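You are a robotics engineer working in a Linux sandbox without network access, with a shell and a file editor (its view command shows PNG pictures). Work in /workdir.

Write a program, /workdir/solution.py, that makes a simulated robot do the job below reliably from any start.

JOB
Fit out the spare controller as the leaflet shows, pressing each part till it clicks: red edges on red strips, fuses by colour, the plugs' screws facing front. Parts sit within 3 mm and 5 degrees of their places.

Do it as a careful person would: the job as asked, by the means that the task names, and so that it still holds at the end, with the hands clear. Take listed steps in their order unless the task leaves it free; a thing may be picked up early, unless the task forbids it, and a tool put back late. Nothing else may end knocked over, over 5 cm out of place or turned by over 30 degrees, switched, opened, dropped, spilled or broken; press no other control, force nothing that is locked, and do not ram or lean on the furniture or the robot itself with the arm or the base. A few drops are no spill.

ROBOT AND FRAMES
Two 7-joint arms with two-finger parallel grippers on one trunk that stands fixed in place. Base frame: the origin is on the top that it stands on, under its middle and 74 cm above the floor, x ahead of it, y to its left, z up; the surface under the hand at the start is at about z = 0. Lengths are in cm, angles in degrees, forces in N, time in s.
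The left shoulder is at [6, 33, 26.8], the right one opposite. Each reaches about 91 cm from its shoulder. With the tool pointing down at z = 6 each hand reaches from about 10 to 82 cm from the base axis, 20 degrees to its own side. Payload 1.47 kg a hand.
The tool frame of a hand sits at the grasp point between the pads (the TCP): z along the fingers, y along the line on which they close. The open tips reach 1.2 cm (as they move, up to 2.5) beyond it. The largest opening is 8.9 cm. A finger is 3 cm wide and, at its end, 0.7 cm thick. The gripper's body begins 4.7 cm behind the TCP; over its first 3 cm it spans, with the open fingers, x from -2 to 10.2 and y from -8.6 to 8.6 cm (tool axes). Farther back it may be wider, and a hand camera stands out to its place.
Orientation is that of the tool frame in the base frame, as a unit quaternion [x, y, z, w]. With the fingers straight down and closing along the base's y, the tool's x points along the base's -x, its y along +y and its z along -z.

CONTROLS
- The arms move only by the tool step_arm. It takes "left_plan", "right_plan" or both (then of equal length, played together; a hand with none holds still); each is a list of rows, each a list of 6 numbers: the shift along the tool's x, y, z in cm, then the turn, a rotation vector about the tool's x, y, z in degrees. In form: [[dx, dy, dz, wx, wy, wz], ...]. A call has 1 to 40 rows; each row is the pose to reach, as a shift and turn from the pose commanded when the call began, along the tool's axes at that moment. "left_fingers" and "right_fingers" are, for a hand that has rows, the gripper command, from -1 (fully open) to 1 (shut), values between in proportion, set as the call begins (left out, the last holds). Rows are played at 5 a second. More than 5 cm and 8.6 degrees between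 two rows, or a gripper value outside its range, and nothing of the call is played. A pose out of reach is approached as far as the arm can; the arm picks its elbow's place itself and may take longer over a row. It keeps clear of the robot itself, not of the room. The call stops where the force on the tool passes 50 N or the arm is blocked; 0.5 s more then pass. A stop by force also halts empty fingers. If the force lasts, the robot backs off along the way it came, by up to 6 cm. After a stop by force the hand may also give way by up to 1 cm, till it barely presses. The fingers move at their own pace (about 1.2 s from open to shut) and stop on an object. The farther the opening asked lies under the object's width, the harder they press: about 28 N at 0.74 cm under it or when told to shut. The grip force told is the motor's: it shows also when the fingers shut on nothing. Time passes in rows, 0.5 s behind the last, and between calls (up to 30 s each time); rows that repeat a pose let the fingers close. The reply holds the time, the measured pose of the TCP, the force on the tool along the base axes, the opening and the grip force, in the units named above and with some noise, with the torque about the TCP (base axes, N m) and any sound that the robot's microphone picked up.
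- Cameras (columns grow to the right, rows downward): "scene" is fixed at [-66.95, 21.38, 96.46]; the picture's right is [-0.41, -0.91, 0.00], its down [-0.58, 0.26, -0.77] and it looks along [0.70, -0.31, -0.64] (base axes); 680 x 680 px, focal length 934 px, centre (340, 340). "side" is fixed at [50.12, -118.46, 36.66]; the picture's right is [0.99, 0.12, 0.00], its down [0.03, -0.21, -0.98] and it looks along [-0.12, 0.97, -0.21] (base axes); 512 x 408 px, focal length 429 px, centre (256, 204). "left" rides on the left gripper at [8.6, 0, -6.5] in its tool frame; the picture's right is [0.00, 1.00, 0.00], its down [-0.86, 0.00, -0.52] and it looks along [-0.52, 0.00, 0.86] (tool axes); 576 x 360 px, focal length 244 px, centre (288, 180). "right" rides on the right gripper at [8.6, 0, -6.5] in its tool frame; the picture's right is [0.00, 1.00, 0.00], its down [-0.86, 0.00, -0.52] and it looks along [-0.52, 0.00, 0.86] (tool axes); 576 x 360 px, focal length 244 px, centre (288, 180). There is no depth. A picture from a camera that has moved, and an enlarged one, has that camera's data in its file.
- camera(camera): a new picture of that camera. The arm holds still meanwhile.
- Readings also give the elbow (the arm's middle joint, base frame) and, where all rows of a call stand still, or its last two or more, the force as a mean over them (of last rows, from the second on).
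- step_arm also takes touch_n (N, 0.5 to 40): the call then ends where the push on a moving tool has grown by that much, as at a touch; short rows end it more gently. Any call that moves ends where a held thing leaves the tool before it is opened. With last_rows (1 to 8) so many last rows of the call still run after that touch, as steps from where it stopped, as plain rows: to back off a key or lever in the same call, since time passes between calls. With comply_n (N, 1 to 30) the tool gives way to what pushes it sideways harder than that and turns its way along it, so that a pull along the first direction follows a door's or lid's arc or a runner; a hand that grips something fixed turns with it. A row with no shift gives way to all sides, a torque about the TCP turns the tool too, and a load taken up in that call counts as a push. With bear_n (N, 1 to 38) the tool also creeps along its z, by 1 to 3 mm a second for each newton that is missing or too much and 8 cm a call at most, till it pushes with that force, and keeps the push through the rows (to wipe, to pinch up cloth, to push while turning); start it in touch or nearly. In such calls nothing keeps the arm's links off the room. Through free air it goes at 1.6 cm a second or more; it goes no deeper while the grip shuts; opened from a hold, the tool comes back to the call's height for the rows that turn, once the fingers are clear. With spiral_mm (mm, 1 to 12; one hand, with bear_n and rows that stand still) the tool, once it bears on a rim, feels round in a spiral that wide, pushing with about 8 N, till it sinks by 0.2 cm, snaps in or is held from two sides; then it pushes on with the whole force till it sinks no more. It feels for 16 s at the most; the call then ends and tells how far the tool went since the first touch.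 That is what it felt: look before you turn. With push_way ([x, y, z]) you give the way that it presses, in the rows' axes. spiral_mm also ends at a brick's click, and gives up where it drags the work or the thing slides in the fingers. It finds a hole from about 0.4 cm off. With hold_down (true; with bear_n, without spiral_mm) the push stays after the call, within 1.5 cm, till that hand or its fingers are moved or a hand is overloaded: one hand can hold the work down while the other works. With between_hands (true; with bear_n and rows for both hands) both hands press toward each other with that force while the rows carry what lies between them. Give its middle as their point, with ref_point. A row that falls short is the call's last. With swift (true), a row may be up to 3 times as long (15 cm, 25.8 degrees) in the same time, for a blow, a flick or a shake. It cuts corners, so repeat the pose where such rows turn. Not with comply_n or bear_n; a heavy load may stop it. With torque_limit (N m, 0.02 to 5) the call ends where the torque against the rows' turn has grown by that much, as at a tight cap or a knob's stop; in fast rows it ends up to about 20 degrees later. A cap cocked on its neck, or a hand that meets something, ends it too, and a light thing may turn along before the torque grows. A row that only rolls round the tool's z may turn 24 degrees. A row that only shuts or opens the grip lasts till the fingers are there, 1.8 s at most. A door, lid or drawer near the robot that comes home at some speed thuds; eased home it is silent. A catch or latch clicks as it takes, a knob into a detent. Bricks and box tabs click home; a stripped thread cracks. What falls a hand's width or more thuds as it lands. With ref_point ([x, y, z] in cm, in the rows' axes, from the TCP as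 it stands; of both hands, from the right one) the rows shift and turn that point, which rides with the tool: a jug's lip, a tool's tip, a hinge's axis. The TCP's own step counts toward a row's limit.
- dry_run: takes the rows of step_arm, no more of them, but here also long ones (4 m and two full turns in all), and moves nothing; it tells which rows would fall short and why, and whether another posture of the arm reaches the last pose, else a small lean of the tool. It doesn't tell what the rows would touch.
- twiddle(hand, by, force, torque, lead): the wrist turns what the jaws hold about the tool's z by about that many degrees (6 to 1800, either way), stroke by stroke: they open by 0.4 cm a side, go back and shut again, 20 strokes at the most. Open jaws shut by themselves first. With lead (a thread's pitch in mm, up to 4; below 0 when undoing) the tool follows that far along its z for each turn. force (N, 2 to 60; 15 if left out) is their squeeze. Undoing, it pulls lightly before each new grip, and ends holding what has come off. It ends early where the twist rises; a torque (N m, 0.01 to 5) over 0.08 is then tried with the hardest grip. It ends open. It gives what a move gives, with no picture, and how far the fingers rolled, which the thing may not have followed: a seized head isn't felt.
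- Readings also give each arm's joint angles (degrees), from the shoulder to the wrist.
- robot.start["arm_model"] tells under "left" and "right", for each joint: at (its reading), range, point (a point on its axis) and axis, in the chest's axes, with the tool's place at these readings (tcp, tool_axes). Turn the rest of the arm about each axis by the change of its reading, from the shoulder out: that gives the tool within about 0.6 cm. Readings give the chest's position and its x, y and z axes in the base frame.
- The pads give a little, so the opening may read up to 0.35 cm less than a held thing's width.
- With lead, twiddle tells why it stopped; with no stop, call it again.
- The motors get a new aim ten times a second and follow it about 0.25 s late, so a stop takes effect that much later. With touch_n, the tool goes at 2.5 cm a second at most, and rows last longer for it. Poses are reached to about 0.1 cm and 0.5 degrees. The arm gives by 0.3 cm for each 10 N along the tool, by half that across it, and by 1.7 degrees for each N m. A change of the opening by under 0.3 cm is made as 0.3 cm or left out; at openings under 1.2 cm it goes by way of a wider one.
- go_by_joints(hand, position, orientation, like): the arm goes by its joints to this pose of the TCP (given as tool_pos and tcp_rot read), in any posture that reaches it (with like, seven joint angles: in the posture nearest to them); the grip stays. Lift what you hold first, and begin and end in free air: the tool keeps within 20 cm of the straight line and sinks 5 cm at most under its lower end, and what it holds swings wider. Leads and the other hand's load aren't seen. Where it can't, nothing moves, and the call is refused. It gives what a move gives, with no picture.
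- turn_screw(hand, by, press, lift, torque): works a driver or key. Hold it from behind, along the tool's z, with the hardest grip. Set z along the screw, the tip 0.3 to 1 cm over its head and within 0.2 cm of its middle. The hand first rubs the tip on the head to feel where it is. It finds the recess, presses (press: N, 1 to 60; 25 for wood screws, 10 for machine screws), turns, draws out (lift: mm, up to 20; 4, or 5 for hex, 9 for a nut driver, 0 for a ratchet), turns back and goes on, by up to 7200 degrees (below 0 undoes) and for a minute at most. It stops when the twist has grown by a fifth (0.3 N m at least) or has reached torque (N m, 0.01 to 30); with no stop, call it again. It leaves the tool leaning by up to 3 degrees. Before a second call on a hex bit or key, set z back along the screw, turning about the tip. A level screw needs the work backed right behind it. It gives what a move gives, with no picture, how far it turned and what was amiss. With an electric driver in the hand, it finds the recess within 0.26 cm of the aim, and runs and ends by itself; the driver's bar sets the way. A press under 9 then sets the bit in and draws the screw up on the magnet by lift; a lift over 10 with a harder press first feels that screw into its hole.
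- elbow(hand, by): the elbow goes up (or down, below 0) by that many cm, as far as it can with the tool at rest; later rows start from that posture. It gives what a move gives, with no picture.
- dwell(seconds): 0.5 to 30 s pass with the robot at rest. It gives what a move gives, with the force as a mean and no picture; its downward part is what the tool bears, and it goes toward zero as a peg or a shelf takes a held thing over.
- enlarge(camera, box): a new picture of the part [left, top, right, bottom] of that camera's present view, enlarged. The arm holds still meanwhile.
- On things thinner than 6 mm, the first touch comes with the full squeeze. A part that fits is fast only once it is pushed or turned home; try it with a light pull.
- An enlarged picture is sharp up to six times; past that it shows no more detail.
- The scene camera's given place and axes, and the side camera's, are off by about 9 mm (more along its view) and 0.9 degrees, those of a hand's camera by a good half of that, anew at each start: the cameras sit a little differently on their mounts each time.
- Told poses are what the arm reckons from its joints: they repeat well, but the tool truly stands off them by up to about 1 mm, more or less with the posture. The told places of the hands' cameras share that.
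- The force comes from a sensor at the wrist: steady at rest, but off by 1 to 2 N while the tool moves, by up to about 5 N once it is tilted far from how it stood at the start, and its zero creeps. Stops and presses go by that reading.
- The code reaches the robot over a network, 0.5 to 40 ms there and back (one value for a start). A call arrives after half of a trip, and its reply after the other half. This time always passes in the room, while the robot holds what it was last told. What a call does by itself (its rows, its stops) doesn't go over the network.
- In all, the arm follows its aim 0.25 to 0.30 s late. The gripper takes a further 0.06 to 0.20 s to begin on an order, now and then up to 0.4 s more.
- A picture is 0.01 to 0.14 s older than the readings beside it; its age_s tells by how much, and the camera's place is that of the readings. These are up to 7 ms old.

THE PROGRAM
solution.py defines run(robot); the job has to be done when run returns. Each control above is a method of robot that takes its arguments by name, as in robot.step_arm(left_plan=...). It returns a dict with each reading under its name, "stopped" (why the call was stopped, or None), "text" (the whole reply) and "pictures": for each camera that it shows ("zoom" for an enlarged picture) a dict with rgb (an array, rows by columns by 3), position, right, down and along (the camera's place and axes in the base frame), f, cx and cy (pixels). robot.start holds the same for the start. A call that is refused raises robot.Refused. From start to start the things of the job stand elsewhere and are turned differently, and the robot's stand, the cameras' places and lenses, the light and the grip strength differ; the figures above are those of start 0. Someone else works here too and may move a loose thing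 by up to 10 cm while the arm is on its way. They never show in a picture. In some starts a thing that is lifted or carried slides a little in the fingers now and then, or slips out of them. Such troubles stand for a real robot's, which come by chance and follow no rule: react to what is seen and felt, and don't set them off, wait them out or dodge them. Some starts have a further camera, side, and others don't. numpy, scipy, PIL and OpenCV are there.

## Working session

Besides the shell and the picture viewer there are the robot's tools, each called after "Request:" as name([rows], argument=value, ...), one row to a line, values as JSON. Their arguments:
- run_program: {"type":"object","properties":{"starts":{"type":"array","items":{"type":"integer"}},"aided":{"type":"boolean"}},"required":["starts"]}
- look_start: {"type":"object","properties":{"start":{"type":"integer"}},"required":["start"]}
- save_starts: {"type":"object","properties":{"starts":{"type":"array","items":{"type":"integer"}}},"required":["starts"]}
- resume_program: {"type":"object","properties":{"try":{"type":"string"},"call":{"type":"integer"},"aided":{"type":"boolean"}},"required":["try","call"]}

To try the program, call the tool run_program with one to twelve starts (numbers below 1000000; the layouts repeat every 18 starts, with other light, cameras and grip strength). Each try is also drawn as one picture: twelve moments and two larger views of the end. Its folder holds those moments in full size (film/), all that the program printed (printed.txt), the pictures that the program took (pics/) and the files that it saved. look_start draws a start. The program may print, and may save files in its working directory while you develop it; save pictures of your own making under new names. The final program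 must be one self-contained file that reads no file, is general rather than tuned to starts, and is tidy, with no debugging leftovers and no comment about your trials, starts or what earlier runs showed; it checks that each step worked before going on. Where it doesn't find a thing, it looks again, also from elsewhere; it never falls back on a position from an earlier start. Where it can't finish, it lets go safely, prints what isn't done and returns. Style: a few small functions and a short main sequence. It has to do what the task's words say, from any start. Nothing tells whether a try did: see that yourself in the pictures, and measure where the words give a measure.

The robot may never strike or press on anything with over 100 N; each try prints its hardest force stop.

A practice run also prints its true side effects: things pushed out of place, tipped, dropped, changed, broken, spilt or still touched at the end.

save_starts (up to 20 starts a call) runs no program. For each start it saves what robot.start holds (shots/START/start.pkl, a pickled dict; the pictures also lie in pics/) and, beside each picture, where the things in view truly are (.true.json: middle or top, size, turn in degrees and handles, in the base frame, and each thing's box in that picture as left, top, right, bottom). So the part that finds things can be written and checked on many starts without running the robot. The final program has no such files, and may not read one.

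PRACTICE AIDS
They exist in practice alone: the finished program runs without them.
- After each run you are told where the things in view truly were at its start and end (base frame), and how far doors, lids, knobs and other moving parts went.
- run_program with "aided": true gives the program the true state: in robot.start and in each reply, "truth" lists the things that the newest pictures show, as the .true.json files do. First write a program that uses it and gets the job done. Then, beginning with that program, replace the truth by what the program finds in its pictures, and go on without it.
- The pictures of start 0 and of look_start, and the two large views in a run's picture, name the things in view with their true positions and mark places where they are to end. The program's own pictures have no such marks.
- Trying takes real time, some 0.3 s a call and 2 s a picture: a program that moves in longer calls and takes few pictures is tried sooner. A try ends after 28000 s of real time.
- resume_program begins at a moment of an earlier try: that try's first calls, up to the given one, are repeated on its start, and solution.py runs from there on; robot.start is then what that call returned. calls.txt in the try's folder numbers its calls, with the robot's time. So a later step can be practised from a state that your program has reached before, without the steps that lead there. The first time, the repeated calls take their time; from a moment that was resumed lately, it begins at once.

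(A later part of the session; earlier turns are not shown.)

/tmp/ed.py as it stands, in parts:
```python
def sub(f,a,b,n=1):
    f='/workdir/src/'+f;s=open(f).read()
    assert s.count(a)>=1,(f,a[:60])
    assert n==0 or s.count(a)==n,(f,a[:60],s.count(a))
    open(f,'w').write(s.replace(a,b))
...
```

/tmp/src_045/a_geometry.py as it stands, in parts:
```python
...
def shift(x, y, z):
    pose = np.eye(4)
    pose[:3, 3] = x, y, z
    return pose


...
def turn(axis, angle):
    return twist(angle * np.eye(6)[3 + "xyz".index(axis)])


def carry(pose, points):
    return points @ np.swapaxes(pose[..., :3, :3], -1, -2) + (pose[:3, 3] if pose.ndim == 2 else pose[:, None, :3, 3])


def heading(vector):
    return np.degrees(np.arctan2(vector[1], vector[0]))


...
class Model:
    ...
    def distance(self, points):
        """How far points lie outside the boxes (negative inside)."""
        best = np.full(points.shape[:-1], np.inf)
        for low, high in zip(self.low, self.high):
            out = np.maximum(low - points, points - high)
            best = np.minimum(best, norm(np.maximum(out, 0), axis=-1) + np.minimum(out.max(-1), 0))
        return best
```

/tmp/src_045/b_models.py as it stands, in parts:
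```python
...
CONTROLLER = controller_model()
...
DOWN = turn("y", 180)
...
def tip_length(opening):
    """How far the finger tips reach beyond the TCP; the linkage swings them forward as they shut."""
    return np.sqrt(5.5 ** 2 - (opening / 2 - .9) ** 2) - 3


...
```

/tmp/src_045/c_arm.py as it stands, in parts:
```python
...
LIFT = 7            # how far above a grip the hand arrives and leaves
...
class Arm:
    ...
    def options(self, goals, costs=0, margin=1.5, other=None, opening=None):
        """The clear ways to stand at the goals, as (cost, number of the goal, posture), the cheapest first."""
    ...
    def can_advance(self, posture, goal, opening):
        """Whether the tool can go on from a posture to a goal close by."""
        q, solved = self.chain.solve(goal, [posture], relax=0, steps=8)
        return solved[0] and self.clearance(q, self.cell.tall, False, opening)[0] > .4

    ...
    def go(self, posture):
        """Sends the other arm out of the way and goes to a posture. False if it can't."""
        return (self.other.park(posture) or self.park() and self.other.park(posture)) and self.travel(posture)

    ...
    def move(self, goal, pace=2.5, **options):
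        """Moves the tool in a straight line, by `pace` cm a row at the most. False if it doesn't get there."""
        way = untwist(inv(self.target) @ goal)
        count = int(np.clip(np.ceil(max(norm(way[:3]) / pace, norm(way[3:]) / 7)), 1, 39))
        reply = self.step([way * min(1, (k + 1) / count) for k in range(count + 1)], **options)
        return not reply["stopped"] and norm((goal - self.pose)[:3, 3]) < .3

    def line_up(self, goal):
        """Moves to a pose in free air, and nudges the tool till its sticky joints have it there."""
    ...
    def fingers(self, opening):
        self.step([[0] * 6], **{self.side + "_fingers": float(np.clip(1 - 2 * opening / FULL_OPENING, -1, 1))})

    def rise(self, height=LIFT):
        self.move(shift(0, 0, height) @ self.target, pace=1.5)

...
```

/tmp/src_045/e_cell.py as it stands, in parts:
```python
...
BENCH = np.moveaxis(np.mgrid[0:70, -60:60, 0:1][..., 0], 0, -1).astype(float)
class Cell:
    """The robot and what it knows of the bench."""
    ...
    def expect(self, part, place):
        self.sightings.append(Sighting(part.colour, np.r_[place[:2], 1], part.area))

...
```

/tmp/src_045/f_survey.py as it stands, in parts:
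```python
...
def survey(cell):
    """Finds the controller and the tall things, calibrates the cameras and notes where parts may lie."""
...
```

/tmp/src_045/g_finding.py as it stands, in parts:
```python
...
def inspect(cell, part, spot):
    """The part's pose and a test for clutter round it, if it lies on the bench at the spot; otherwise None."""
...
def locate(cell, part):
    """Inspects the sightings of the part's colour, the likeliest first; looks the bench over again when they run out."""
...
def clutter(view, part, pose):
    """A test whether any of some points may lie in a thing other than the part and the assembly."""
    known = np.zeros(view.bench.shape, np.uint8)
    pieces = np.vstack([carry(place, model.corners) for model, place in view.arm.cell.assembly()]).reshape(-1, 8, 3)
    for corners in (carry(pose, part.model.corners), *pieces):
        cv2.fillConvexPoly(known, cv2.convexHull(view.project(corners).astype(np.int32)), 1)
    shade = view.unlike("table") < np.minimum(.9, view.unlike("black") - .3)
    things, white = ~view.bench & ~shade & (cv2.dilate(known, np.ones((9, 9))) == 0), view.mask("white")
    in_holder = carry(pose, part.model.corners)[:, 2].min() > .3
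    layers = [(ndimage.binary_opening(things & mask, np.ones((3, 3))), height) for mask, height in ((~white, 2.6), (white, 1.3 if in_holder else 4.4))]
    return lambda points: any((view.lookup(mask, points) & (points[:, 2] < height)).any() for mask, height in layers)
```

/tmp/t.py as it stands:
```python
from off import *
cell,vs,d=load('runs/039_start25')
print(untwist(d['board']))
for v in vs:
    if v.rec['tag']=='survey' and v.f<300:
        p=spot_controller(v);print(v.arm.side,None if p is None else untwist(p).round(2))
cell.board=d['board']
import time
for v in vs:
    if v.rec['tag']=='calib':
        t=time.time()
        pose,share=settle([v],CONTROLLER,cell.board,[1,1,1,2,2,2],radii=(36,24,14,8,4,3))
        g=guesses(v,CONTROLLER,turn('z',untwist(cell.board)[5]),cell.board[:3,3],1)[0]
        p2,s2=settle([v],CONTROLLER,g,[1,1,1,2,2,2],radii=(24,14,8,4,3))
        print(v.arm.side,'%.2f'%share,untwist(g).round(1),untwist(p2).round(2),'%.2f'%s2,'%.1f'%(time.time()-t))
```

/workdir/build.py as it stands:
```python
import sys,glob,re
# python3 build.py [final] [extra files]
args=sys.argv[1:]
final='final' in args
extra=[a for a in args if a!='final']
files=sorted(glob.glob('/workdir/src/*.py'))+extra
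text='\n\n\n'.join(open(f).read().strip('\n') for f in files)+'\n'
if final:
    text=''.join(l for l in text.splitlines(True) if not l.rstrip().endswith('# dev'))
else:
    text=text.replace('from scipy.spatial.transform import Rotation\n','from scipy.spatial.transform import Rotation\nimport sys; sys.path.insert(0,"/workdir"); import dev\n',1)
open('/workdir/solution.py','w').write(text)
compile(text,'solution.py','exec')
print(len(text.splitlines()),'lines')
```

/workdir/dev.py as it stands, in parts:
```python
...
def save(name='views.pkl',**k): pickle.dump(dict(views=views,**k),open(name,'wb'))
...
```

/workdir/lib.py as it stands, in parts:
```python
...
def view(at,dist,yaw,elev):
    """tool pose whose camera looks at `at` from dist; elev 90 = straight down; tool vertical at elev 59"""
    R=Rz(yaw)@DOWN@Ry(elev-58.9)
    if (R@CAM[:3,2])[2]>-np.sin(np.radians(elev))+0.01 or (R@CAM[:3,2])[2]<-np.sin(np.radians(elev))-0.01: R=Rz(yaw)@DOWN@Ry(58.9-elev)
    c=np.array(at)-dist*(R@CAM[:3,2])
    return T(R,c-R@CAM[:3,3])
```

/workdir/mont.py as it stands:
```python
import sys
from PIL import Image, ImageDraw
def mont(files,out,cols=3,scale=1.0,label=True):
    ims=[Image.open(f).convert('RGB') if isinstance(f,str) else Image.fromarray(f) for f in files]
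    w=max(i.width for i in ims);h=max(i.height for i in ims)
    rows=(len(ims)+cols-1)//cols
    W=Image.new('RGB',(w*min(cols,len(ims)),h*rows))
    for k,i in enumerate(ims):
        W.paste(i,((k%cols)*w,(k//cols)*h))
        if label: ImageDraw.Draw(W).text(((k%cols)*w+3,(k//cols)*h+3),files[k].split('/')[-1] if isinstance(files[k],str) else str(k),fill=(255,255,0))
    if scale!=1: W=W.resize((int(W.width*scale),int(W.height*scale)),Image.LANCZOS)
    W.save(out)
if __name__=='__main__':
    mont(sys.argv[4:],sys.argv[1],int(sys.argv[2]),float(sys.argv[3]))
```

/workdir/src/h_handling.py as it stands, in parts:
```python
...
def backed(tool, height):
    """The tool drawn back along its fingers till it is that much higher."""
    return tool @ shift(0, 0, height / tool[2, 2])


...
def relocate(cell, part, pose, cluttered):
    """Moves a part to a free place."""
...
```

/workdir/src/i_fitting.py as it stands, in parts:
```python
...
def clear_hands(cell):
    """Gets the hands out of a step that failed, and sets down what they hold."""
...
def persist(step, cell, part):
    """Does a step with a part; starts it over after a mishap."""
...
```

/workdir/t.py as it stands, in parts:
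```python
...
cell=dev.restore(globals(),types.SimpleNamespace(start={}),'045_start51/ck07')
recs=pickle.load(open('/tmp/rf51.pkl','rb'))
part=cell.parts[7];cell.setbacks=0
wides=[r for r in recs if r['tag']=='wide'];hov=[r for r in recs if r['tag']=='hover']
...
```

View /workdir/v/m.png

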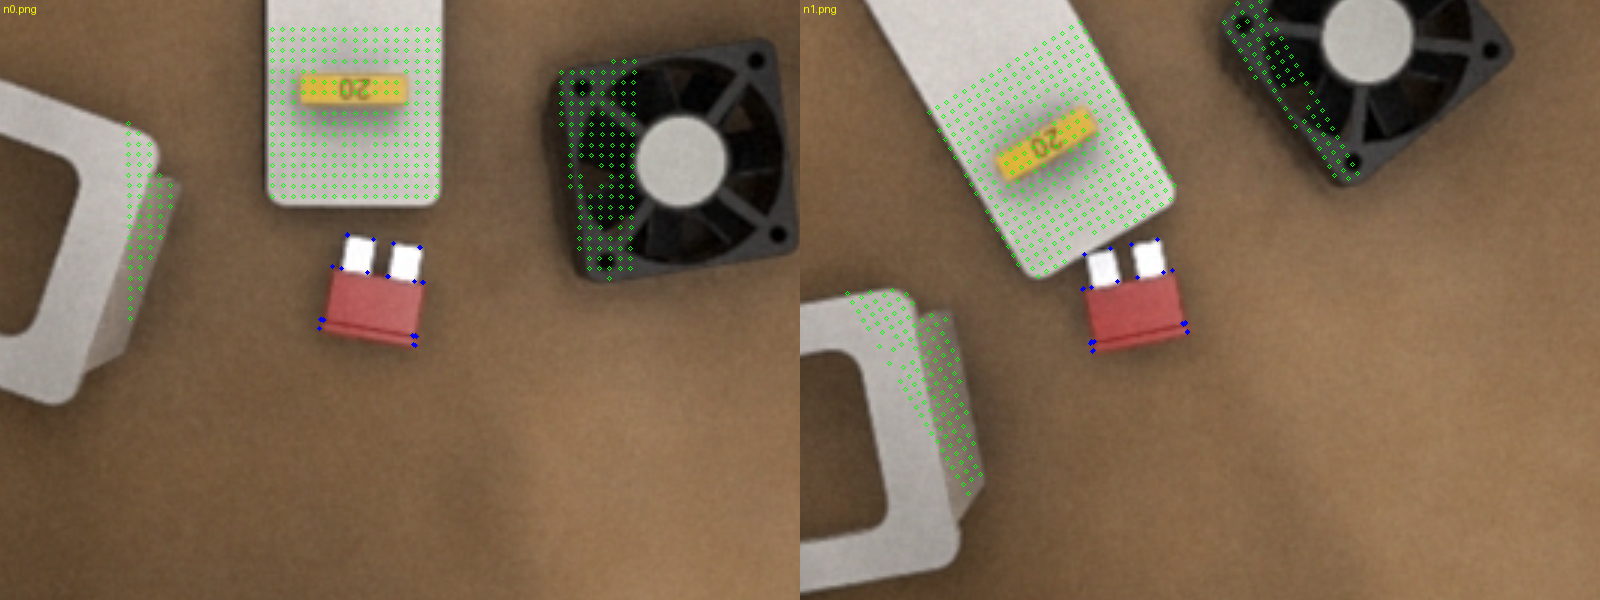

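```bash
cd /workdir && cat > /tmp/e.py <<'EOF'
from ed import *
sub('g_finding.py','''    in_holder = carry(pose, part.model.corners)[:, 2].min() > .3
    layers = [(ndimage.binary_opening(things & mask, np.ones((3, 3))), height) for mask, height in ((~white, 2.6), (white, 1.3 if in_holder else 4.4))]
''','''    in_holder = carry(pose, part.model.corners)[:, 2].min() > .3
    white_height = 1.3 if in_holder else 4.4 if view.arm.cell.setbacks < 2 else 3.8
    layers = [(ndimage.binary_opening(things & mask, np.ones((3, 3))), height) for mask, height in ((~white, 2.6), (white, white_height))]
''')
EOF
python3 /tmp/e.py 2>&1 || PYTHONPATH=/workdir python3 /tmp/e.py; python3 build.py; sed -i 's/cell.setbacks=0/cell.setbacks=2/' t.py; ./o.sh t.py 2>&1 | tail -30 && python3 mont.py v/m.png 3 1 v/n0.png v/n1.png v/n5.png v/n6.png v/n7.png
```

```text
1760 lines
--- [ 20.754 -23.506   0.277]
368 61 [('1.6', 'w1.88', array([0., 1., 0.]), 1), ('2.0', 'w1.88', array([0., 1., 0.]), 1), ('2.3', 'w1.88', array([0., 1., 0.]), 1), ('2.8', 'w2.16', array([0. , 1. , 0.3]), 1)] 2.5s
nudges 6 210
0 [] 1.0s
--- [ 21.345 -24.001   0.258]
356 24 [('2.3', 'w1.88', array([0., 1., 0.]), 0), ('2.7', 'w1.88', array([0., 1., 0.]), 0), ('2.9', 'w2.16', array([0. , 1. , 0.3]), 0), ('2.3', 'w1.88', array([0., 1., 0.]), 0)] 2.3s
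nudges 10 210
0 [] 1.0s
--- [39.189 -1.061  0.235]
332 4 [('8.9', 'w2.50', array([0. , 0.6, 0.8]), 2), ('10.4', 'w2.03', array([0. , 0.6, 0.8]), 13)] 2.2s
nudges 10 270
28 [('-1.7', array([39. ,  2. ,  2.5]), array([-0.8, -4.3,  0. ])), ('-1.7', array([39. ,  1.8,  2.5]), array([-0.8, -4.3,  0. ])), ('-1.1', array([39.2,  1.8,  2.5]), array([-2.2, -3.8,  0. ]))] 1.2s
--- [39.491 -2.91   0.231]
320 4 [('8.9', 'w2.50', array([0. , 0.6, 0.8]), 2), ('10.4', 'w2.03', array([0. , 0.6, 0.8]), 13)] 2.2s
nudges 12 270
26 [('-1.7', array([39.3, -5. ,  2.5]), array([-0.8,  4.3,  0. ])), ('-1.7', array([39.3,  0. ,  2.5]), array([-0.8, -4.3,  0. ])), ('-1.7', array([39.3, -5.2,  2.5]), array([-0.8,  4.3,  0. ]))] 1.2s
--- [39.804 -5.174  0.217]
324 0 [] 2.2s
nudges 15 270
13 [('-2.1', array([39. , -2.2,  2.5]), array([-0.8, -4.3,  0. ])), ('-2.1', array([38.9, -2.4,  2.5]), array([-0.8, -4.3,  0. ])), ('-2.4', array([39.6, -7.5,  2.5]), array([-0.8,  4.3,  0. ]))] 1.1s
```

```bash
cd /workdir && cat > exp/e50.py <<'EOF'
def shove(cell, part, pose, way):
    skin=carry(pose,part.model.skin(.3)); mid=skin.mean(0); u=way/norm(way)
    back=((skin-mid)@u).min()
    tool=shift(*(mid+u*(back-1.1))[:2],.12)@turn('z',heading(u)+90)@DOWN@shift(0,0,-tip_length(0))
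    tools=[tool,tool@turn('z',180)]
    for arm in sorted(cell.arms, key=lambda arm: abs(norm(tool[:3, 3] - arm.base) - 40)):
        for _, k, q in arm.options([backed(t, LIFT) for t in tools], 0, .8, False, 1)[:3]:
            if arm.can_advance(q, tools[k], 1) and arm.can_advance(q, shift(*way) @ tools[k], 1) and arm.go(q):
                arm.fingers(0);arm.line_up(backed(tools[k],2.5));arm.move(tools[k],pace=.25,touch_n=2)
                arm.move(shift(*way)@arm.target,pace=.25,touch_n=4)
                arm.move(shift(*-.4*u)@arm.target);arm.rise()
                cell.expect(part,mid+way*.8);return True
    return False

_fp=free_places
def hem(cell, part, kind):
    global free_places
    relief,board=cell.tall[1]
    places=BENCH.reshape(-1,3); room=cell.room.ravel()
    if kind=='leaflet': dist=lambda p: relief.distance(carry(inv(board),p+[0,0,.5]))
    else: dist=lambda p: CONTROLLER.distance(carry(inv(board),p+[0,0,.3]))
    d=dist(places); ok=(d>4.3)&(d<5.5)&(room>3.8)
    for s in cell.sightings: ok&=norm(places-s.place,axis=1)>5
    cand=places[ok]; cand=cand[np.argsort(sum(abs(norm(cand-h.base,axis=1)-42)**2 for h in cell.arms))]
    cand=list(cand[::3][:12])
    pose,cl=locate(cell,part)
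    free_places=lambda c,r: cand
    try: relocate(cell,part,pose,cl)
    finally: free_places=_fp
    pose,cl=inspect(cell,part,cell.sightings[-1].place)
    mid=carry(pose,part.model.middle)*[1,1,0]
    g=np.array([dist(np.array([mid+e*1.5]))[0]-dist(np.array([mid-e*1.5]))[0] for e in np.eye(3)[:2]]+[0]);g=-g/norm(g)
    gap=dist(carry(pose,part.model.corners)*[1,1,0]).min()
    dev.P('RES hem',part.name,kind,'gap',gap,shove(cell,part,pose,g*(gap+.6)))
    cell.sightings=[cell.sightings[-1]]+[s for s in cell.sightings[:-1] if s.colour!=part.colour or part.colour=='green']

def run(robot):
    cell = Cell(robot)
    survey(cell)
    persist(uncover, cell, next(part for part in cell.parts if part.name == "fan bridge"))
    for k,kind in ((7,'leaflet'),(8,'board'),(6,'leaflet'),(9,'board'),(0,'leaflet')):
        part=cell.parts[k]
        try:
            cell.setbacks=0
            hem(cell,part,kind)
        except Exception as t: dev.P('RES no hem',part.name,repr(t)); clear_hands(cell)
        try:
            persist(install,cell,part);dev.P('RES done',part.name,cell.setbacks)
        except Trouble as t: dev.P('RES failed',t)
    dev.save(board=cell.board)
EOF
python3 build.py exp/e50.py
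```

```text
1812 lines
```

Request:
run_program(starts=[46,48,50,52])

```text
start 46: the program ran to its end; ended at 1234 s after 734 calls; force stops 0; side effects: none; picture: runs/053_start46/film.png
truly, at the start (base frame, cm): stepper driver middle [35.1, 7.1, 0.7], turned 3.0 degrees; stepper driver middle [41.8, -16.3, 0.7], turned 178.0 degrees; stepper driver middle [9.7, -0.4, 0.7], turned 94.0 degrees; stepper driver middle [39.8, -9.9, 0.7], turned 107.0 degrees; processor board middle [44.4, 14.9, 0.7], turned 11.0 degrees; relay middle [44.5, 0.6, 0.9], turned 172.0 degrees; red fuse middle [37.6, -38.9, 0.2], turned -26.0 degrees; yellow fuse middle [20.9, -27.0, 0.2], turned -6.0 degrees; small terminal plug middle [37.1, -31.7, 1.1], turned -61.0 degrees; medium terminal plug middle [30.7, -28.0, 0.7], turned -46.0 degrees; large terminal plug middle [43.0, -27.7, 0.7], turned -135.0 degrees; fan bridge middle [47.9, -42.7, 2.2], turned 180.0 degrees; fan middle [14.9, -39.2, 0.8], turned 29.0 degrees; controller leaflet middle [61.4, -5.8, 13.3], turned -87.0 degrees; fuse holder middle [30.5, -44.5, 0.6], turned -90.0 degrees
truly, at the end (base frame, cm): stepper driver middle [24.8, 20.3, 0.7], turned 163.0 degrees; stepper driver middle [35.1, 7.1, 0.7], turned 3.0 degrees; stepper driver middle [46.0, 5.9, 0.7], turned 178.0 degrees; stepper driver middle [9.7, -0.4, 0.7], turned 94.0 degrees; stepper driver middle [29.3, -7.4, 2.6], turned -90.0 degrees; processor board middle [44.4, 14.9, 0.7], turned 11.0 degrees; relay middle [24.4, -13.9, 3.1], turned 89.0 degrees; red fuse middle [24.5, -17.6, 2.4], turned 90.0 degrees; yellow fuse middle [24.5, -20.4, 2.4], turned -91.0 degrees; small terminal plug middle [33.5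, -7.4, 2.4], turned -90.0 degrees; medium terminal plug middle [30.7, -28.0, 0.7], turned -46.0 degrees; large terminal plug middle [43.0, -27.7, 0.7], turned -135.0 degrees; fan bridge middle [47.9, -42.7, 2.2], turned 180.0 degrees; fan middle [14.9, -39.2, 0.8], turned 29.0 degrees; controller leaflet middle [61.4, -5.8, 13.3], turned -87.0 degrees; fuse holder middle [30.5, -44.5, 0.6], turned -90.0 degrees
yellow fuse: no hand can get at the yellow fuse
yellow fuse: no hand can get at the yellow fuse

start 48: the program ran to its end; ended at 1268 s after 810 calls; force stops 0; side effects: none; picture: runs/053_start48/film.png
truly, at the start (base frame, cm): stepper driver middle [20.4, 8.6, 0.7], turned -162.0 degrees; stepper driver middle [26.0, 11.6, 0.7], turned 45.0 degrees; stepper driver middle [16.7, -20.1, 0.7], turned -112.0 degrees; stepper driver middle [16.6, -11.3, 0.7], turned 132.0 degrees; stepper driver middle [32.5, 9.5, 0.7], turned -79.0 degrees; processor board middle [36.0, -4.8, 0.7], turned -113.0 degrees; relay middle [39.4, -11.9, 0.9], turned 66.0 degrees; red fuse middle [50.4, -43.8, 1.4], turned -37.0 degrees; yellow fuse middle [38.4, -35.2, 0.2], turned -97.0 degrees; small terminal plug middle [53.7, -35.2, 0.7], turned -112.0 degrees; medium terminal plug middle [40.3, -39.3, 1.1], turned -29.0 degrees; large terminal plug middle [50.4, -28.9, 1.1], turned -46.0 degrees; fan bridge middle [54.0, -24.4, 2.2], turned -37.0 degrees; fan middle [59.9, -41.7, 0.8], turned 142.0 degrees; controller leaflet middle [57.1, -3.5, 13.3], turned -49.0 degrees; fuse holder middle [48.8, -42.6, 0.6], turned -37.0 degrees
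truly, at the end (base frame, cm): stepper driver middle [20.4, 8.6, 0.7], turned -162.0 degrees; stepper driver middle [26.0, 11.6, 0.7], turned 45.0 degrees; stepper driver middle [16.7, -20.1, 0.7], turned -112.0 degrees; stepper driver middle [16.6, -11.3, 0.7], turned 132.0 degrees; stepper driver middle [29.5, -16.3, 2.6], turned -45.0 degrees; processor board middle [36.0, -4.8, 0.7], turned -113.0 degrees; relay middle [30.6, -24.3, 3.0], turned -45.0 degrees; red fuse middle [49.6, -11.7, 0.2], turned 123.0 degrees; yellow fuse middle [35.3, -28.9, 2.4], turned 135.0 degrees; small terminal plug middle [32.5, -13.4, 2.4], turned -44.0 degrees; medium terminal plug middle [40.3, -39.3, 1.1], turned -29.0 degrees; large terminal plug middle [50.4, -28.9, 1.1], turned -46.0 degrees; fan bridge middle [54.0, -24.4, 2.2], turned -37.0 degrees; fan middle [59.9, -41.7, 0.8], turned 142.0 degrees; fuse holder middle [48.8, -42.6, 0.6], turned -37.0 degrees; controller leaflet middle [57.3, -3.5, 13.3], turned -49.0 degrees
red fuse: the red fuse slipped out of the fingers
red fuse: no hand can get at the red fuse
red fuse: no hand can get at the red fuse
red fuse: no hand can get at the red fuse
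red fuse: no hand can get at the red fuse
red fuse: no hand can get at the red fuse
red fuse: no hand can get at the red fuse
red fuse: no hand can get at the red fuse
red fuse: no hand can get at the red fuse
red fuse: no hand can get at the red fuse

start 50: the program ran to its end; ended at 1787 s after 1125 calls; force stops 1, the hardest at 50 N; side effects: none; picture: runs/053_start50/film.png
truly, at the start (base frame, cm): stepper driver middle [36.7, -1.1, 0.7], turned 48.0 degrees; stepper driver middle [20.2, 18.8, 0.7], turned -172.0 degrees; stepper driver middle [9.5, -3.5, 0.7], turned 39.0 degrees; stepper driver middle [45.0, -11.5, 0.7], turned 94.0 degrees; stepper driver middle [25.1, 3.1, 0.7], turned -125.0 degrees; processor board middle [15.3, 10.3, 0.7], turned -111.0 degrees; relay middle [26.5, 28.4, 0.9], turned -19.0 degrees; red fuse middle [42.2, -40.0, 0.2], turned 172.0 degrees; yellow fuse middle [42.1, -22.7, 0.2], turned -92.0 degrees; small terminal plug middle [19.6, -24.3, 1.1], turned -32.0 degrees; medium terminal plug middle [34.8, -18.9, 1.1], turned -19.0 degrees; large terminal plug middle [41.1, -14.6, 1.1], turned -11.0 degrees; fan bridge middle [55.5, -25.7, 2.2], turned 113.0 degrees; fan middle [29.8, -36.4, 0.8], turned 62.0 degrees; controller leaflet middle [48.9, 7.3, 13.3], turned -40.0 degrees; fuse holder middle [46.0, -31.1, 0.6], turned -45.0 degrees
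truly, at the end (base frame, cm): stepper driver middle [18.9, -5.7, 2.6], turned -45.0 degrees; stepper driver middle [20.2, 18.8, 0.7], turned -172.0 degrees; stepper driver middle [9.5, -3.5, 0.7], turned 39.0 degrees; stepper driver middle [45.0, -11.5, 0.7], turned 94.0 degrees; stepper driver middle [48.7, -11.8, 0.7], turned -27.0 degrees; processor board middle [15.3, 10.3, 0.7], turned -111.0 degrees; relay middle [20.0, -13.6, 3.1], turned -45.0 degrees; red fuse middle [40.1, 0.0, 0.2], turned 63.0 degrees; yellow fuse middle [24.7, -18.3, 2.4], turned 135.0 degrees; small terminal plug middle [21.9, -2.7, 2.4], turned -45.0 degrees; medium terminal plug middle [34.8, -18.9, 1.1], turned -19.0 degrees; large terminal plug middle [41.1, -14.6, 1.1], turned -11.0 degrees; fan bridge middle [55.5, -25.7, 2.2], turned 113.0 degrees; fan middle [29.8, -36.4, 0.8], turned 62.0 degrees; controller leaflet middle [48.9, 7.3, 13.3], turned -40.0 degrees; fuse holder middle [46.0, -31.1, 0.6], turned -45.0 degrees
red fuse: the red fuse slipped out of the fingers
red fuse: no hand can get at the red fuse
red fuse: no hand can get at the red fuse
red fuse: no hand can get at the red fuse
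red fuse: no hand can get at the red fuse
red fuse: no hand can get at the red fuse
red fuse: no hand can get at the red fuse
red fuse: no hand can get at the red fuse
red fuse: no hand can get at the red fuse
red fuse: no hand can get at the red fuse
yellow fuse: no hand can get at the yellow fuse
yellow fuse: no hand can get at the yellow fuse
yellow fuse: the fingers missed the yellow fuse
yellow fuse: the yellow fuse slipped out of the fingers
stepper driver 1: the stepper driver 1 slipped out of the fingers

start 52: the program ran to its end; ended at 1180 s after 730 calls; force stops 0; side effects: none; picture: runs/053_start52/film.png
truly, at the start (base frame, cm): stepper driver middle [42.0, -7.8, 0.7], turned -56.0 degrees; stepper driver middle [42.6, 11.5, 0.7], turned -62.0 degrees; stepper driver middle [17.7, 3.7, 0.7], turned 110.0 degrees; stepper driver middle [35.6, 3.9, 0.7], turned 125.0 degrees; stepper driver middle [40.7, -12.7, 0.7], turned 43.0 degrees; processor board middle [49.2, 10.3, 0.7], turned 156.0 degrees; relay middle [31.9, 9.6, 0.9], turned -159.0 degrees; red fuse middle [30.0, -52.3, 0.2], turned 153.0 degrees; yellow fuse middle [21.0, -40.5, 1.4], turned -57.0 degrees; small terminal plug middle [29.7, -37.8, 1.1], turned -61.0 degrees; medium terminal plug middle [18.7, -17.3, 1.1], turned -69.0 degrees; large terminal plug middle [33.5, -29.1, 0.7], turned 91.0 degrees; fan bridge middle [41.6, -31.7, 2.2], turned -102.0 degrees; fan middle [38.3, -55.3, 0.8], turned -67.0 degrees; spacer middle [23.8, -69.5, 0.5], turned -90.0 degrees; belt idler middle [24.0, -63.5, 0.6], turned -90.0 degrees
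truly, at the end (base frame, cm): stepper driver middle [29.3, -7.4, 2.6], turned -90.0 degrees; stepper driver middle [42.6, 11.5, 0.7], turned -62.0 degrees; stepper driver middle [17.7, 3.7, 0.7], turned 110.0 degrees; stepper driver middle [43.1, 0.0, 0.7], turned 126.0 degrees; stepper driver middle [40.7, -12.7, 0.7], turned 43.0 degrees; processor board middle [49.2, 10.3, 0.7], turned 156.0 degrees; relay middle [24.5, -13.8, 3.0], turned 90.0 degrees; red fuse middle [24.5, -17.6, 2.4], turned 90.0 degrees; yellow fuse middle [24.5, -20.4, 2.4], turned -90.0 degrees; small terminal plug middle [33.5, -7.4, 2.4], turned -89.0 degrees; medium terminal plug middle [18.7, -17.3, 1.1], turned -69.0 degrees; large terminal plug middle [33.5, -29.1, 0.7], turned 91.0 degrees; fan bridge middle [41.6, -31.7, 2.2], turned -102.0 degrees; fan middle [38.3, -55.3, 0.8], turned -67.0 degrees; controller leaflet middle [59.0, -17.4, 13.3], turned -84.0 degrees; fuse holder middle [22.2, -42.2, 0.6], turned -57.0 degrees
```

```bash
cd /workdir && for s in 46 48 50 52; do echo == $s; grep -hE "RES|nudge|TROUBLE|ways" runs/053_start$s/*.log runs/053_start$s/*.txt 2>/dev/null | grep -v "ways \[\]" | cut -c1-170 | head -60; done; ls runs/053_start48
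```

```text
== 46
ways ['2.1 r loose 1.4', '2.2 r loose 1.4', '2.2 r loose 1.4', '2.3 r loose 1.4']
RES hem red fuse leaflet gap 3.8863593971243375 False
ways ['2.3 l loose 1.4', '2.4 r loose 1.4', '2.6 l loose 1.4', '2.7 r loose 1.4']
ways ['2.5 r low 1.4', '2.7 l low 1.4', '3.5 r low 1.4', '3.5 l low 1.4']
RES done red fuse 0
ways ['1.6 l loose 1.4', '1.8 l loose 1.4', '1.8 l loose 1.4', '1.9 l loose 1.4']
RES hem yellow fuse board gap 3.986121305711963 True
TROUBLE yellow fuse no hand can get at the yellow fuse t=363
TROUBLE yellow fuse no hand can get at the yellow fuse t=375
nudges 14 46
nudge right [  32.1   -2.     2.5 -127.3  127.3    0. ] [4.4 0.  0. ] -0.07586398650021442
ways ['2.2 r low 1.4', '3.3 l low 1.4', '3.3 r low 1.4', '4.6 l low 1.4']
RES done yellow fuse 2
ways ['1.3 l loose 1.4', '1.7 l loose 1.4', '1.7 r loose 1.4', '1.9 r loose 1.4']
RES hem relay leaflet gap 3.3048573925251787 False
ways ['2.4 l low 1.4', '2.4 r low 1.4']
RES done relay 0
ways ['0.8 r loose 1.4', '0.9 r loose 1.4', '0.9 r loose 1.4', '1.3 l loose 1.4']
RES hem 3-pole plug board gap 4.007214587515872 True
ways ['4.6 r loose 1.4', '4.6 r loose 1.4', '4.8 l loose 1.4', '4.8 l loose 1.4']
ways ['1.6 r low 1.4', '2.4 l low 1.4', '2.5 l low 1.4', '2.6 r low 1.4']
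RES done 3-pole plug 0
ways ['1.1 l loose 1.4', '1.2 l loose 1.4', '1.2 r loose 1.4', '1.4 r loose 1.4']
RES hem stepper driver 1 leaflet gap 3.7602799672224165 False
ways ['1.7 r low 1.4', '1.7 l low 1.4', '3.1 r low 1.4', '3.2 l low 1.4']
RES done stepper driver 1 0
== 48
ways ['1.3 r loose 1.4', '1.4 r loose 1.4', '1.4 r loose 1.4', '1.6 r loose 1.4']
RES hem red fuse leaflet gap 3.9801273431804844 False
ways ['2.4 r low 1.4', '2.8 l low 1.4', '3.2 r low 1.4', '4.2 l low 1.4']
TROUBLE red fuse the red fuse slipped out of the fingers t=195
TROUBLE red fuse no hand can get at the red fuse t=222
nudges 14 270
TROUBLE red fuse no hand can get at the red fuse t=235
nudges 14 270
TROUBLE red fuse no hand can get at the red fuse t=250
nudges 14 270
TROUBLE red fuse no hand can get at the red fuse t=264
nudges 14 270
TROUBLE red fuse no hand can get at the red fuse t=279
nudges 14 270
TROUBLE red fuse no hand can get at the red fuse t=293
nudges 14 270
TROUBLE red fuse no hand can get at the red fuse t=311
nudges 14 270
TROUBLE red fuse no hand can get at the red fuse t=325
nudges 15 270
TROUBLE red fuse no hand can get at the red fuse t=339
RES failed the red fuse could not be handled
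ways ['1.6 r loose 1.4', '1.8 r loose 1.4', '1.9 r loose 1.4', '1.9 r loose 1.4']
RES hem yellow fuse board gap 3.9727070101385347 True
ways ['8.2 l loose 1.4', '8.4 r loose 1.4', '8.7 l loose 1.4', '8.9 l loose 1.4']
ways ['2.3 l low 1.4', '2.4 r low 1.4', '3.2 l low 1.4', '3.6 r low 1.4']
RES done yellow fuse 0
ways ['1.7 l loose 1.4', '1.8 r loose 1.4', '2.0 l loose 1.4', '2.1 l loose 1.4']
RES hem relay leaflet gap 3.306826589632079 True
ways ['5.2 l loose 1.4', '5.4 l loose 1.4', '6.1 r loose 1.4', '6.1 r loose 1.4']
ways ['1.8 r low 1.4', '2.3 l low 1.4', '3.0 r low 1.4', '3.0 l low 1.4']
RES done relay 0
ways ['1.3 r loose 1.4', '1.7 r loose 1.4', '1.8 r loose 1.4', '1.8 r loose 1.4']
RES hem 3-pole plug board gap 4.0236461367982645 True
ways ['3.0 r loose 1.4', '3.0 l loose 1.4', '3.3 r loose 1.4', '3.4 r loose 1.4']
ways ['1.9 r low 1.4', '2.2 l low 1.4', '2.3 r low 1.4', '3.3 l low 1.4']
RES done 3-pole plug 0
ways ['1.8 l loose 1.4', '2.0 l loose 1.4', '2.0 l loose 1.4', '2.2 l loose 1.4']
RES no hem stepper driver 1 Trouble('the fingers met something beside the stepper driver 1')
ways ['3.0 r low 1.4', '3.0 r low 1.4', '3.2 l low 1.4', '3.3 l low 1.4']
RES done stepper driver 1 0
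== 50
ways ['2.5 r loose 1.4', '2.6 r loose 1.4', '2.7 r loose 1.4', '2.7 r loose 1.4']
RES hem red fuse leaflet gap 3.7494079264718327 False
ways ['2.0 r low 1.4', '2.8 l low 1.4', '2.9 r low 1.4', '4.5 l low 1.4']
TROUBLE red fuse the red fuse slipped out of the fingers t=216
TROUBLE red fuse no hand can get at the red fuse t=246
nudges 12 180
TROUBLE red fuse no hand can get at the red fuse t=269
nudges 12 210
TROUBLE red fuse no hand can get at the red fuse t=292
nudges 11 180
TROUBLE red fuse no hand can get at the red fuse t=317
nudges 12 210
TROUBLE red fuse no hand can get at the red fuse t=341
nudges 13 180
nudge right [ 37.5  -4.1   2.5 -61.6 169.1   0. ] [1.8 1.5 0. ] -0.04586398650021417
TROUBLE red fuse no hand can get at the red fuse t=406
nudges 11 180
TROUBLE red fuse no hand can get at the red fuse t=432
nudges 11 180
TROUBLE red fuse no hand can get at the red fuse t=457
nudges 11 180
TROUBLE red fuse no hand can get at the red fuse t=481
RES failed the red fuse could not be handled
ways ['1.8 r loose 1.4', '1.9 r loose 1.4', '1.9 r loose 1.4', '2.1 r loose 1.4']
RES hem yellow fuse board gap 4.222255553318545 True
TROUBLE yellow fuse no hand can get at the yellow fuse t=556
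TROUBLE yellow fuse no hand can get at the yellow fuse t=568
nudges 18 6
nudge left [ 25.8  -1.5   2.5 -76.1 163.1   0. ] [ 3.4 -2.8  0. ] -0.07586398650021442
ways ['7.1 l loose 1.4', '7.1 r loose 1.4', '7.5 l loose 1.4', '7.5 l loose 1.4']
TROUBLE yellow fuse the fingers missed the yellow fuse t=653
nudges 14 22
nudge right [ 29.3  -5.5   2.5  31.3 177.3  -0. ] [ 4.1 -1.5  0. ] -0.05586398650021396
ways ['9.8 l loose 1.4', '10.1 r loose 1.4', '10.1 l loose 1.4', '10.7 r loose 1.4']
ways ['3.6 r low 1.4', '3.8 l low 1.4', '4.0 l low 1.4', '4.4 r low 1.4']
TROUBLE yellow fuse the yellow fuse slipped out of the fingers t=852
ways ['3.2 r top 1.4', '3.4 l top 1.4', '3.5 l top 1.4', '3.5 r top 1.4']
RES done yellow fuse 4
ways ['1.8 r loose 1.4', '2.2 r loose 1.4', '2.4 r loose 1.4', '2.5 r loose 1.4']
RES hem relay leaflet gap 3.2482331815678265 True
ways ['2.5 l loose 1.4', '2.6 l loose 1.4', '2.6 l loose 1.4', '2.8 l loose 1.4']
ways ['2.2 r low 1.4', '2.4 r low 1.4', '2.9 l low 1.4', '3.4 l low 1.4']
RES done relay 0
ways ['0.7 l loose 1.4', '0.8 l loose 1.4', '0.8 l loose 1.4', '1.0 l loose 1.4']
RES hem 3-pole plug board gap 3.577701830100411 True
ways ['3.4 r loose 1.4', '3.5 l loose 1.4', '3.6 r loose 1.4', '3.7 l loose 1.4']
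ways ['2.0 r low 1.4', '2.2 l low 1.4', '2.6 l low 1.4', '3.8 r low 1.4']
RES done 3-pole plug 0
ways ['1.0 l loose 1.4', '1.1 l loose 1.4', '1.3 l loose 1.4', '1.3 l loose 1.4']
RES hem stepper driver 1 leaflet gap 3.4026425930710933 False
ways ['1.7 r low 1.4', '2.1 l low 1.4', '3.1 l low 1.4', '3.6 r low 1.4']
TROUBLE stepper driver 1 the stepper driver 1 slipped out of the fingers t=1675
ways ['4.2 l low 1.4', '5.3 r low 1.4']
RES done stepper driver 1 1
== 52
ways ['2.4 r loose 1.4', '2.5 r loose 1.4', '2.6 r loose 1.4', '2.6 r loose 1.4']
RES hem red fuse leaflet gap 3.9946441976360276 False
ways ['3.3 r loose 1.4', '3.3 r loose 1.4', '3.4 l loose 1.4', '3.4 r loose 1.4']
ways ['2.1 r low 1.4', '2.9 l low 1.4', '3.3 r low 1.4', '4.2 l low 1.4']
RES done red fuse 0
ways ['2.9 r loose 1.4', '3.0 r loose 1.4', '3.8 l loose 1.4', '3.9 r loose 1.4']
RES hem yellow fuse board gap 3.1104025029055897 True
ways ['4.9 r loose 1.4', '4.9 l loose 1.4', '5.7 l loose 1.4', '5.7 l loose 1.4']
ways ['1.8 r low 1.4', '2.7 r low 1.4', '3.1 l low 1.4', '3.5 l low 1.4']
RES done yellow fuse 0
ways ['1.7 l loose 1.4', '1.7 r loose 1.4', '2.0 l loose 1.4', '2.1 r loose 1.4']
RES hem relay leaflet gap 3.9126009640423143 True
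ways ['3.1 l loose 1.4', '3.2 l loose 1.4', '3.3 l loose 1.4', '3.4 l loose 1.4']
ways ['1.7 r low 1.4', '2.4 l low 1.4', '2.8 r low 1.4', '3.0 l low 1.4']
RES done relay 0
ways ['1.3 r loose 1.4', '1.4 r loose 1.4', '1.5 r loose 1.4', '1.7 r loose 1.4']
RES hem 3-pole plug board gap 3.9583049610561787 True
ways ['0.9 l top 1.4', '1.7 r top 1.4', '1.9 r top 1.4', '1.9 l top 1.4']
RES done 3-pole plug 0
ways ['1.0 r loose 1.4', '1.2 r loose 1.4', '1.3 l loose 1.4', '1.4 r loose 1.4']
RES hem stepper driver 1 leaflet gap 3.4526653477841194 False
ways ['2.6 l low 1.4', '2.7 r low 1.4', '3.0 r low 1.4', '3.1 r low 1.4']
RES done stepper driver 1 0
calls.txt
ck00hover.pkl
ck06hover.pkl
ck08hover.pkl
ck09hover.pkl
dbg.txt
field.npy
film
film.png
o001_track_0.png
o001_track_1.png
o002_track_0.png
o002_track_1.png
o003_track_0.png
o004_track_0.png
o004_track_1.png
o005_track_0.png
o005_track_1.png
o006_track_0.png
o006_track_1.png
o007_track_0.png
o007_track_1.png
o008_track_0.png
o009_track_0.png
o009_track_1.png
o010_track_0.png
o010_track_1.png
o011_track_0.png
o011_track_1.png
o012_track_0.png
o012_track_1.png
o013_track_0.png
o013_track_1.png
o014_track_0.png
o015_track_0.png
o015_track_1.png
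o016_track_0.png
o016_track_1.png
o017_track_0.png
o017_track_1.png
o018_track_0.png
o018_track_1.png
o019_track_0.png
o020_track_0.png
o020_track_1.png
o021_track_0.png
o021_track_1.png
o022_track_0.png
o022_track_1.png
pics
printed.txt
solution.py
views.pkl
```

```bash
cd /workdir && cat off.py dev.py | head -150; grep -n "inspect\|nudges\|guess" runs/053_start48/dbg.txt | sed -n 1,5p | cut -c1-200; ls -la runs/053_start48/views.pkl
```

```text
# offline helpers: load the built pieces and saved views
import glob,pickle,sys,types,numpy as np,cv2
sys.path.insert(0,'/workdir')
import dev
from mont import mont
exec('\n\n'.join(open(f).read() for f in sorted(glob.glob('/workdir/src/*.py'))),globals())
def load(path,start=None,tag=None):
    d=pickle.load(open(path if path.endswith('pkl') else path+'/views.pkl','rb'))
    s=int(path.split('start')[-1].split('/')[0])%18
    st=pickle.load(open(f'/workdir/shots/{s}/start.pkl','rb'))
    cell=Cell(types.SimpleNamespace(start=st))
    out=[]
    for r in d['views']:
        if tag and r['tag']!=tag: continue
        arm=cell.arms[r['side']=='right'];arm.mount=r['mount']
        cell.state[arm.side+'_tool_pos']=r['tool'][:3,3];cell.state[arm.side+'_tcp_rot']=Rotation.from_matrix(r['tool'][:3,:3]).as_quat()
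        cell.state[arm.side+'_opening']=r['opening']
        for k,q in r['joints'].items(): cell.state[k+'_joint angles']=q
        t=r['told']
        v=View(dict(rgb=r['rgb'],f=r['f'],cx=r['centre'][0]+.5,cy=r['centre'][1]+.5,position=t[:3,3],right=t[:3,0],down=t[:3,1],along=t[:3,2]),arm)
        v.rec=r;out.append(v)
    return cell,out,d
def draw(v,m,T,others=(),im=None,col=(255,0,255),sp=3,world=True):
    im=v.rgb.copy() if im is None else im
    if world: T=inv(v.pose)@T;others=[(a,inv(v.pose)@b) for a,b in others]
    for p in outline(v,m,T,others,sp)[1]: im[int(round(p[1])),int(round(p[0]))]=col
    return im
def world(path='010_start0'):
    d=pickle.load(open(f'/workdir/runs/{path}/setup.pkl','rb'))
    st=dict(d['start']);cell=Cell(types.SimpleNamespace(start=st))
    cell.board=d['board'];cell.tall+=[(Model(m),p) for m,p in d['walls'][1:]]
    return cell
def back(path):
    cell=dev.restore(globals(),types.SimpleNamespace(start={}),path)
    recs=pickle.load(open('/workdir/runs/'+path.split('/')[0]+'/views.pkl','rb'))['views']
    return cell,recs
def view_of(cell,r):
    arm=cell.arms[r['side']=='right']
    cell.state[arm.side+'_tool_pos']=r['tool'][:3,3];cell.state[arm.side+'_tcp_rot']=Rotation.from_matrix(r['tool'][:3,:3]).as_quat()
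    cell.state[arm.side+'_opening']=r['opening']
    for k,q in r['joints'].items(): cell.state[k+'_joint angles']=q
    t=r['told']
    return View(dict(rgb=r['rgb'],f=r['f'],cx=r['centre'][0]+.5,cy=r['centre'][1]+.5,position=t[:3,3],right=t[:3,0],down=t[:3,1],along=t[:3,2]),arm)
dev.P=print
import pickle,numpy as np,time,os
from PIL import Image
np.set_printoptions(precision=3,suppress=True,linewidth=200)
_f=None
TW=100
views=[]
def P(*a):
    global _f
    if _f is None: _f=open('dbg.txt','a')
    print(*a,file=_f,flush=True)
def keep(v,tag,**k):
    views.append(dict(tag=tag,rgb=v.rgb,f=v.f,centre=v.centre,told=v.told,tool=v.tool,side=v.arm.side,mount=v.arm.mount.copy(),opening=v.arm.opening,
                      joints={a.side:a.joints for a in v.arm.cell.arms},truth=v.arm.cell.state.get('truth'),fitted=[p.fitted for p in v.arm.cell.parts],**k))
    return v
def save(name='views.pkl',**k): pickle.dump(dict(views=views,**k),open(name,'wb'))
def img(name,rgb): Image.fromarray(np.asarray(rgb,np.uint8)).save(name)
ncalls=0
last=[]
def trace(name,a,r):
    global ncalls;ncalls+=1
    extra=[l for l in r['text'].splitlines() if not l.startswith(('left','right','chest','time','truth','picture','Picture','stops so far')) and 'changed by as much' not in l] if name in('step_arm','go_by_joints') else []
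    if extra: P('   ~',name,'#%d t=%.1f'%(ncalls,r['time']),[e[:TW] for e in extra])
    if 'passed its limit' in r['text'] or 'blocked' in r['text']:
        P('   BUMP',{k:np.round(v,1).tolist() if not isinstance(v,str) else v for k,v in a.items() if 'plan' not in k},[(k,r[k]) for k in r if 'joint' in k or 'tool_pos' in k or 'wrist_force' in k])
_n=0
def overlay(sights,outline,tag):
    global _n
    ims={}
    for v,m,T,o in sights:
        im=ims.setdefault(id(v),v.rgb.copy())
        for q in outline(v,m,T,o,4)[1]: im[int(round(q[1])),int(round(q[0]))]=(255,0,255)
    _n+=1
    for k,im in enumerate(ims.values()): img('o%03d_%s_%d.png'%(_n,tag,k),im)
    P('   [o%03d]'%_n)

def checkpoint(cell,part,tag=''):
    if not tag: P('=====',part.name,'t=%.1f'%cell.state['time'],'cpu %.0f'%time.process_time())
    rel=cell.tall[1][0]
    if not os.path.exists('field.npy'): np.save('field.npy',rel.field.astype(np.float16))
    st={k:v for k,v in cell.start.items() if k not in('pictures','truth')}
    st['pictures']={k:dict(f=v['f'],shape=v['rgb'].shape) for k,v in cell.start['pictures'].items() if k in('left','right')}
    pickle.dump(dict(start=st,board=cell.board,arms=[(a.mount,a.balance,a.target,a.held,cell.parts.index(a.part) if a.part else None) for a in cell.arms],fitted=[p.fitted for p in cell.parts],
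        room=cell.room,refs=[dict(rgb=v.rgb,f=v.f,centre=v.centre,told=v.told,side=v.arm.side,posture=v.posture) for v in [cell.reference] if v]*bool(tag),sightings=[tuple(s) for s in cell.sightings],time=cell.state['time'],ncalls=ncalls),open('ck%02d%s.pkl'%(cell.parts.index(part),tag),'wb'))
def restore(G,robot,path):
    d=pickle.load(open('/workdir/runs/'+path+'.pkl','rb'));run='/workdir/runs/'+path.split('/')[0]
    st=dict(d['start']);pics={k:dict(f=v['f'],rgb=np.zeros(v['shape'])) for k,v in st['pictures'].items()}
    st.update(robot.start);st['pictures']=pics;robot.start=st
    cell=G['Cell'](robot);cell.board=d['board']
    global ncalls;ncalls=d['ncalls']
    rel=object.__new__(G['Relief']);rel.field=np.load(run+'/field.npy').astype(float);cell.tall.append((rel,cell.board))
    for p,f in zip(cell.parts,d['fitted']): p.fitted=f
    for a,(m,b,t,h,k) in zip(cell.arms,d['arms']): a.mount,a.balance,a.target,a.held,a.part=m,b,t,h,None if k is None else cell.parts[k]
    cell.sightings=[G['Sighting'](*s) for s in d['sightings']]
    def mk(r):
        t=r['told'];return G['View'](dict(rgb=r['rgb'],f=r['f'],cx=r['centre'][0]+.5,cy=r['centre'][1]+.5,position=t[:3,3],right=t[:3,0],down=t[:3,1],along=t[:3,2]),cell.arms[r['side']=='right'])
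    if 'room' in d:
        cell.room=d['room']
        for r in d['refs']:
            v=mk(r);v.posture=r['posture'];cell.reference=v
    else:
        V=[mk(r) for r in pickle.load(open(run+'/views.pkl','rb'))['views'] if r['tag']=='survey'][:30]
        cell.room=G['ndimage'].distance_transform_edt(G['bare'](V,G['BENCH']))
    return cell
22:  guess fan bridge [ 54.  -24.4   0.   -0.1  -0.5 142.7] share 0.75 alike 74.37 of 103.71
23:  guess fan bridge [ 54.  -24.4   0.    0.4  -0.1 -37.3] share 0.75 alike 74.37 of 103.71
24:  guess fan bridge [ 59.8 -17.8   4.2  74.3 163.9   2.3] share 0.31 alike 54.20 of 94.78
25:  guess fan bridge [  59.8  -17.8    4.2 -162.6   73.8   -0.1] share 0.31 alike 54.20 of 94.78
26:  guess fan bridge [ 58.8 -19.2   2.4 -84.9  32.1 -30.9] share 0.17 alike 46.46 of 96.18
-rw-r--r-- 1 agent agent 103410334 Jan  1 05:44 runs/053_start48/views.pkl
```

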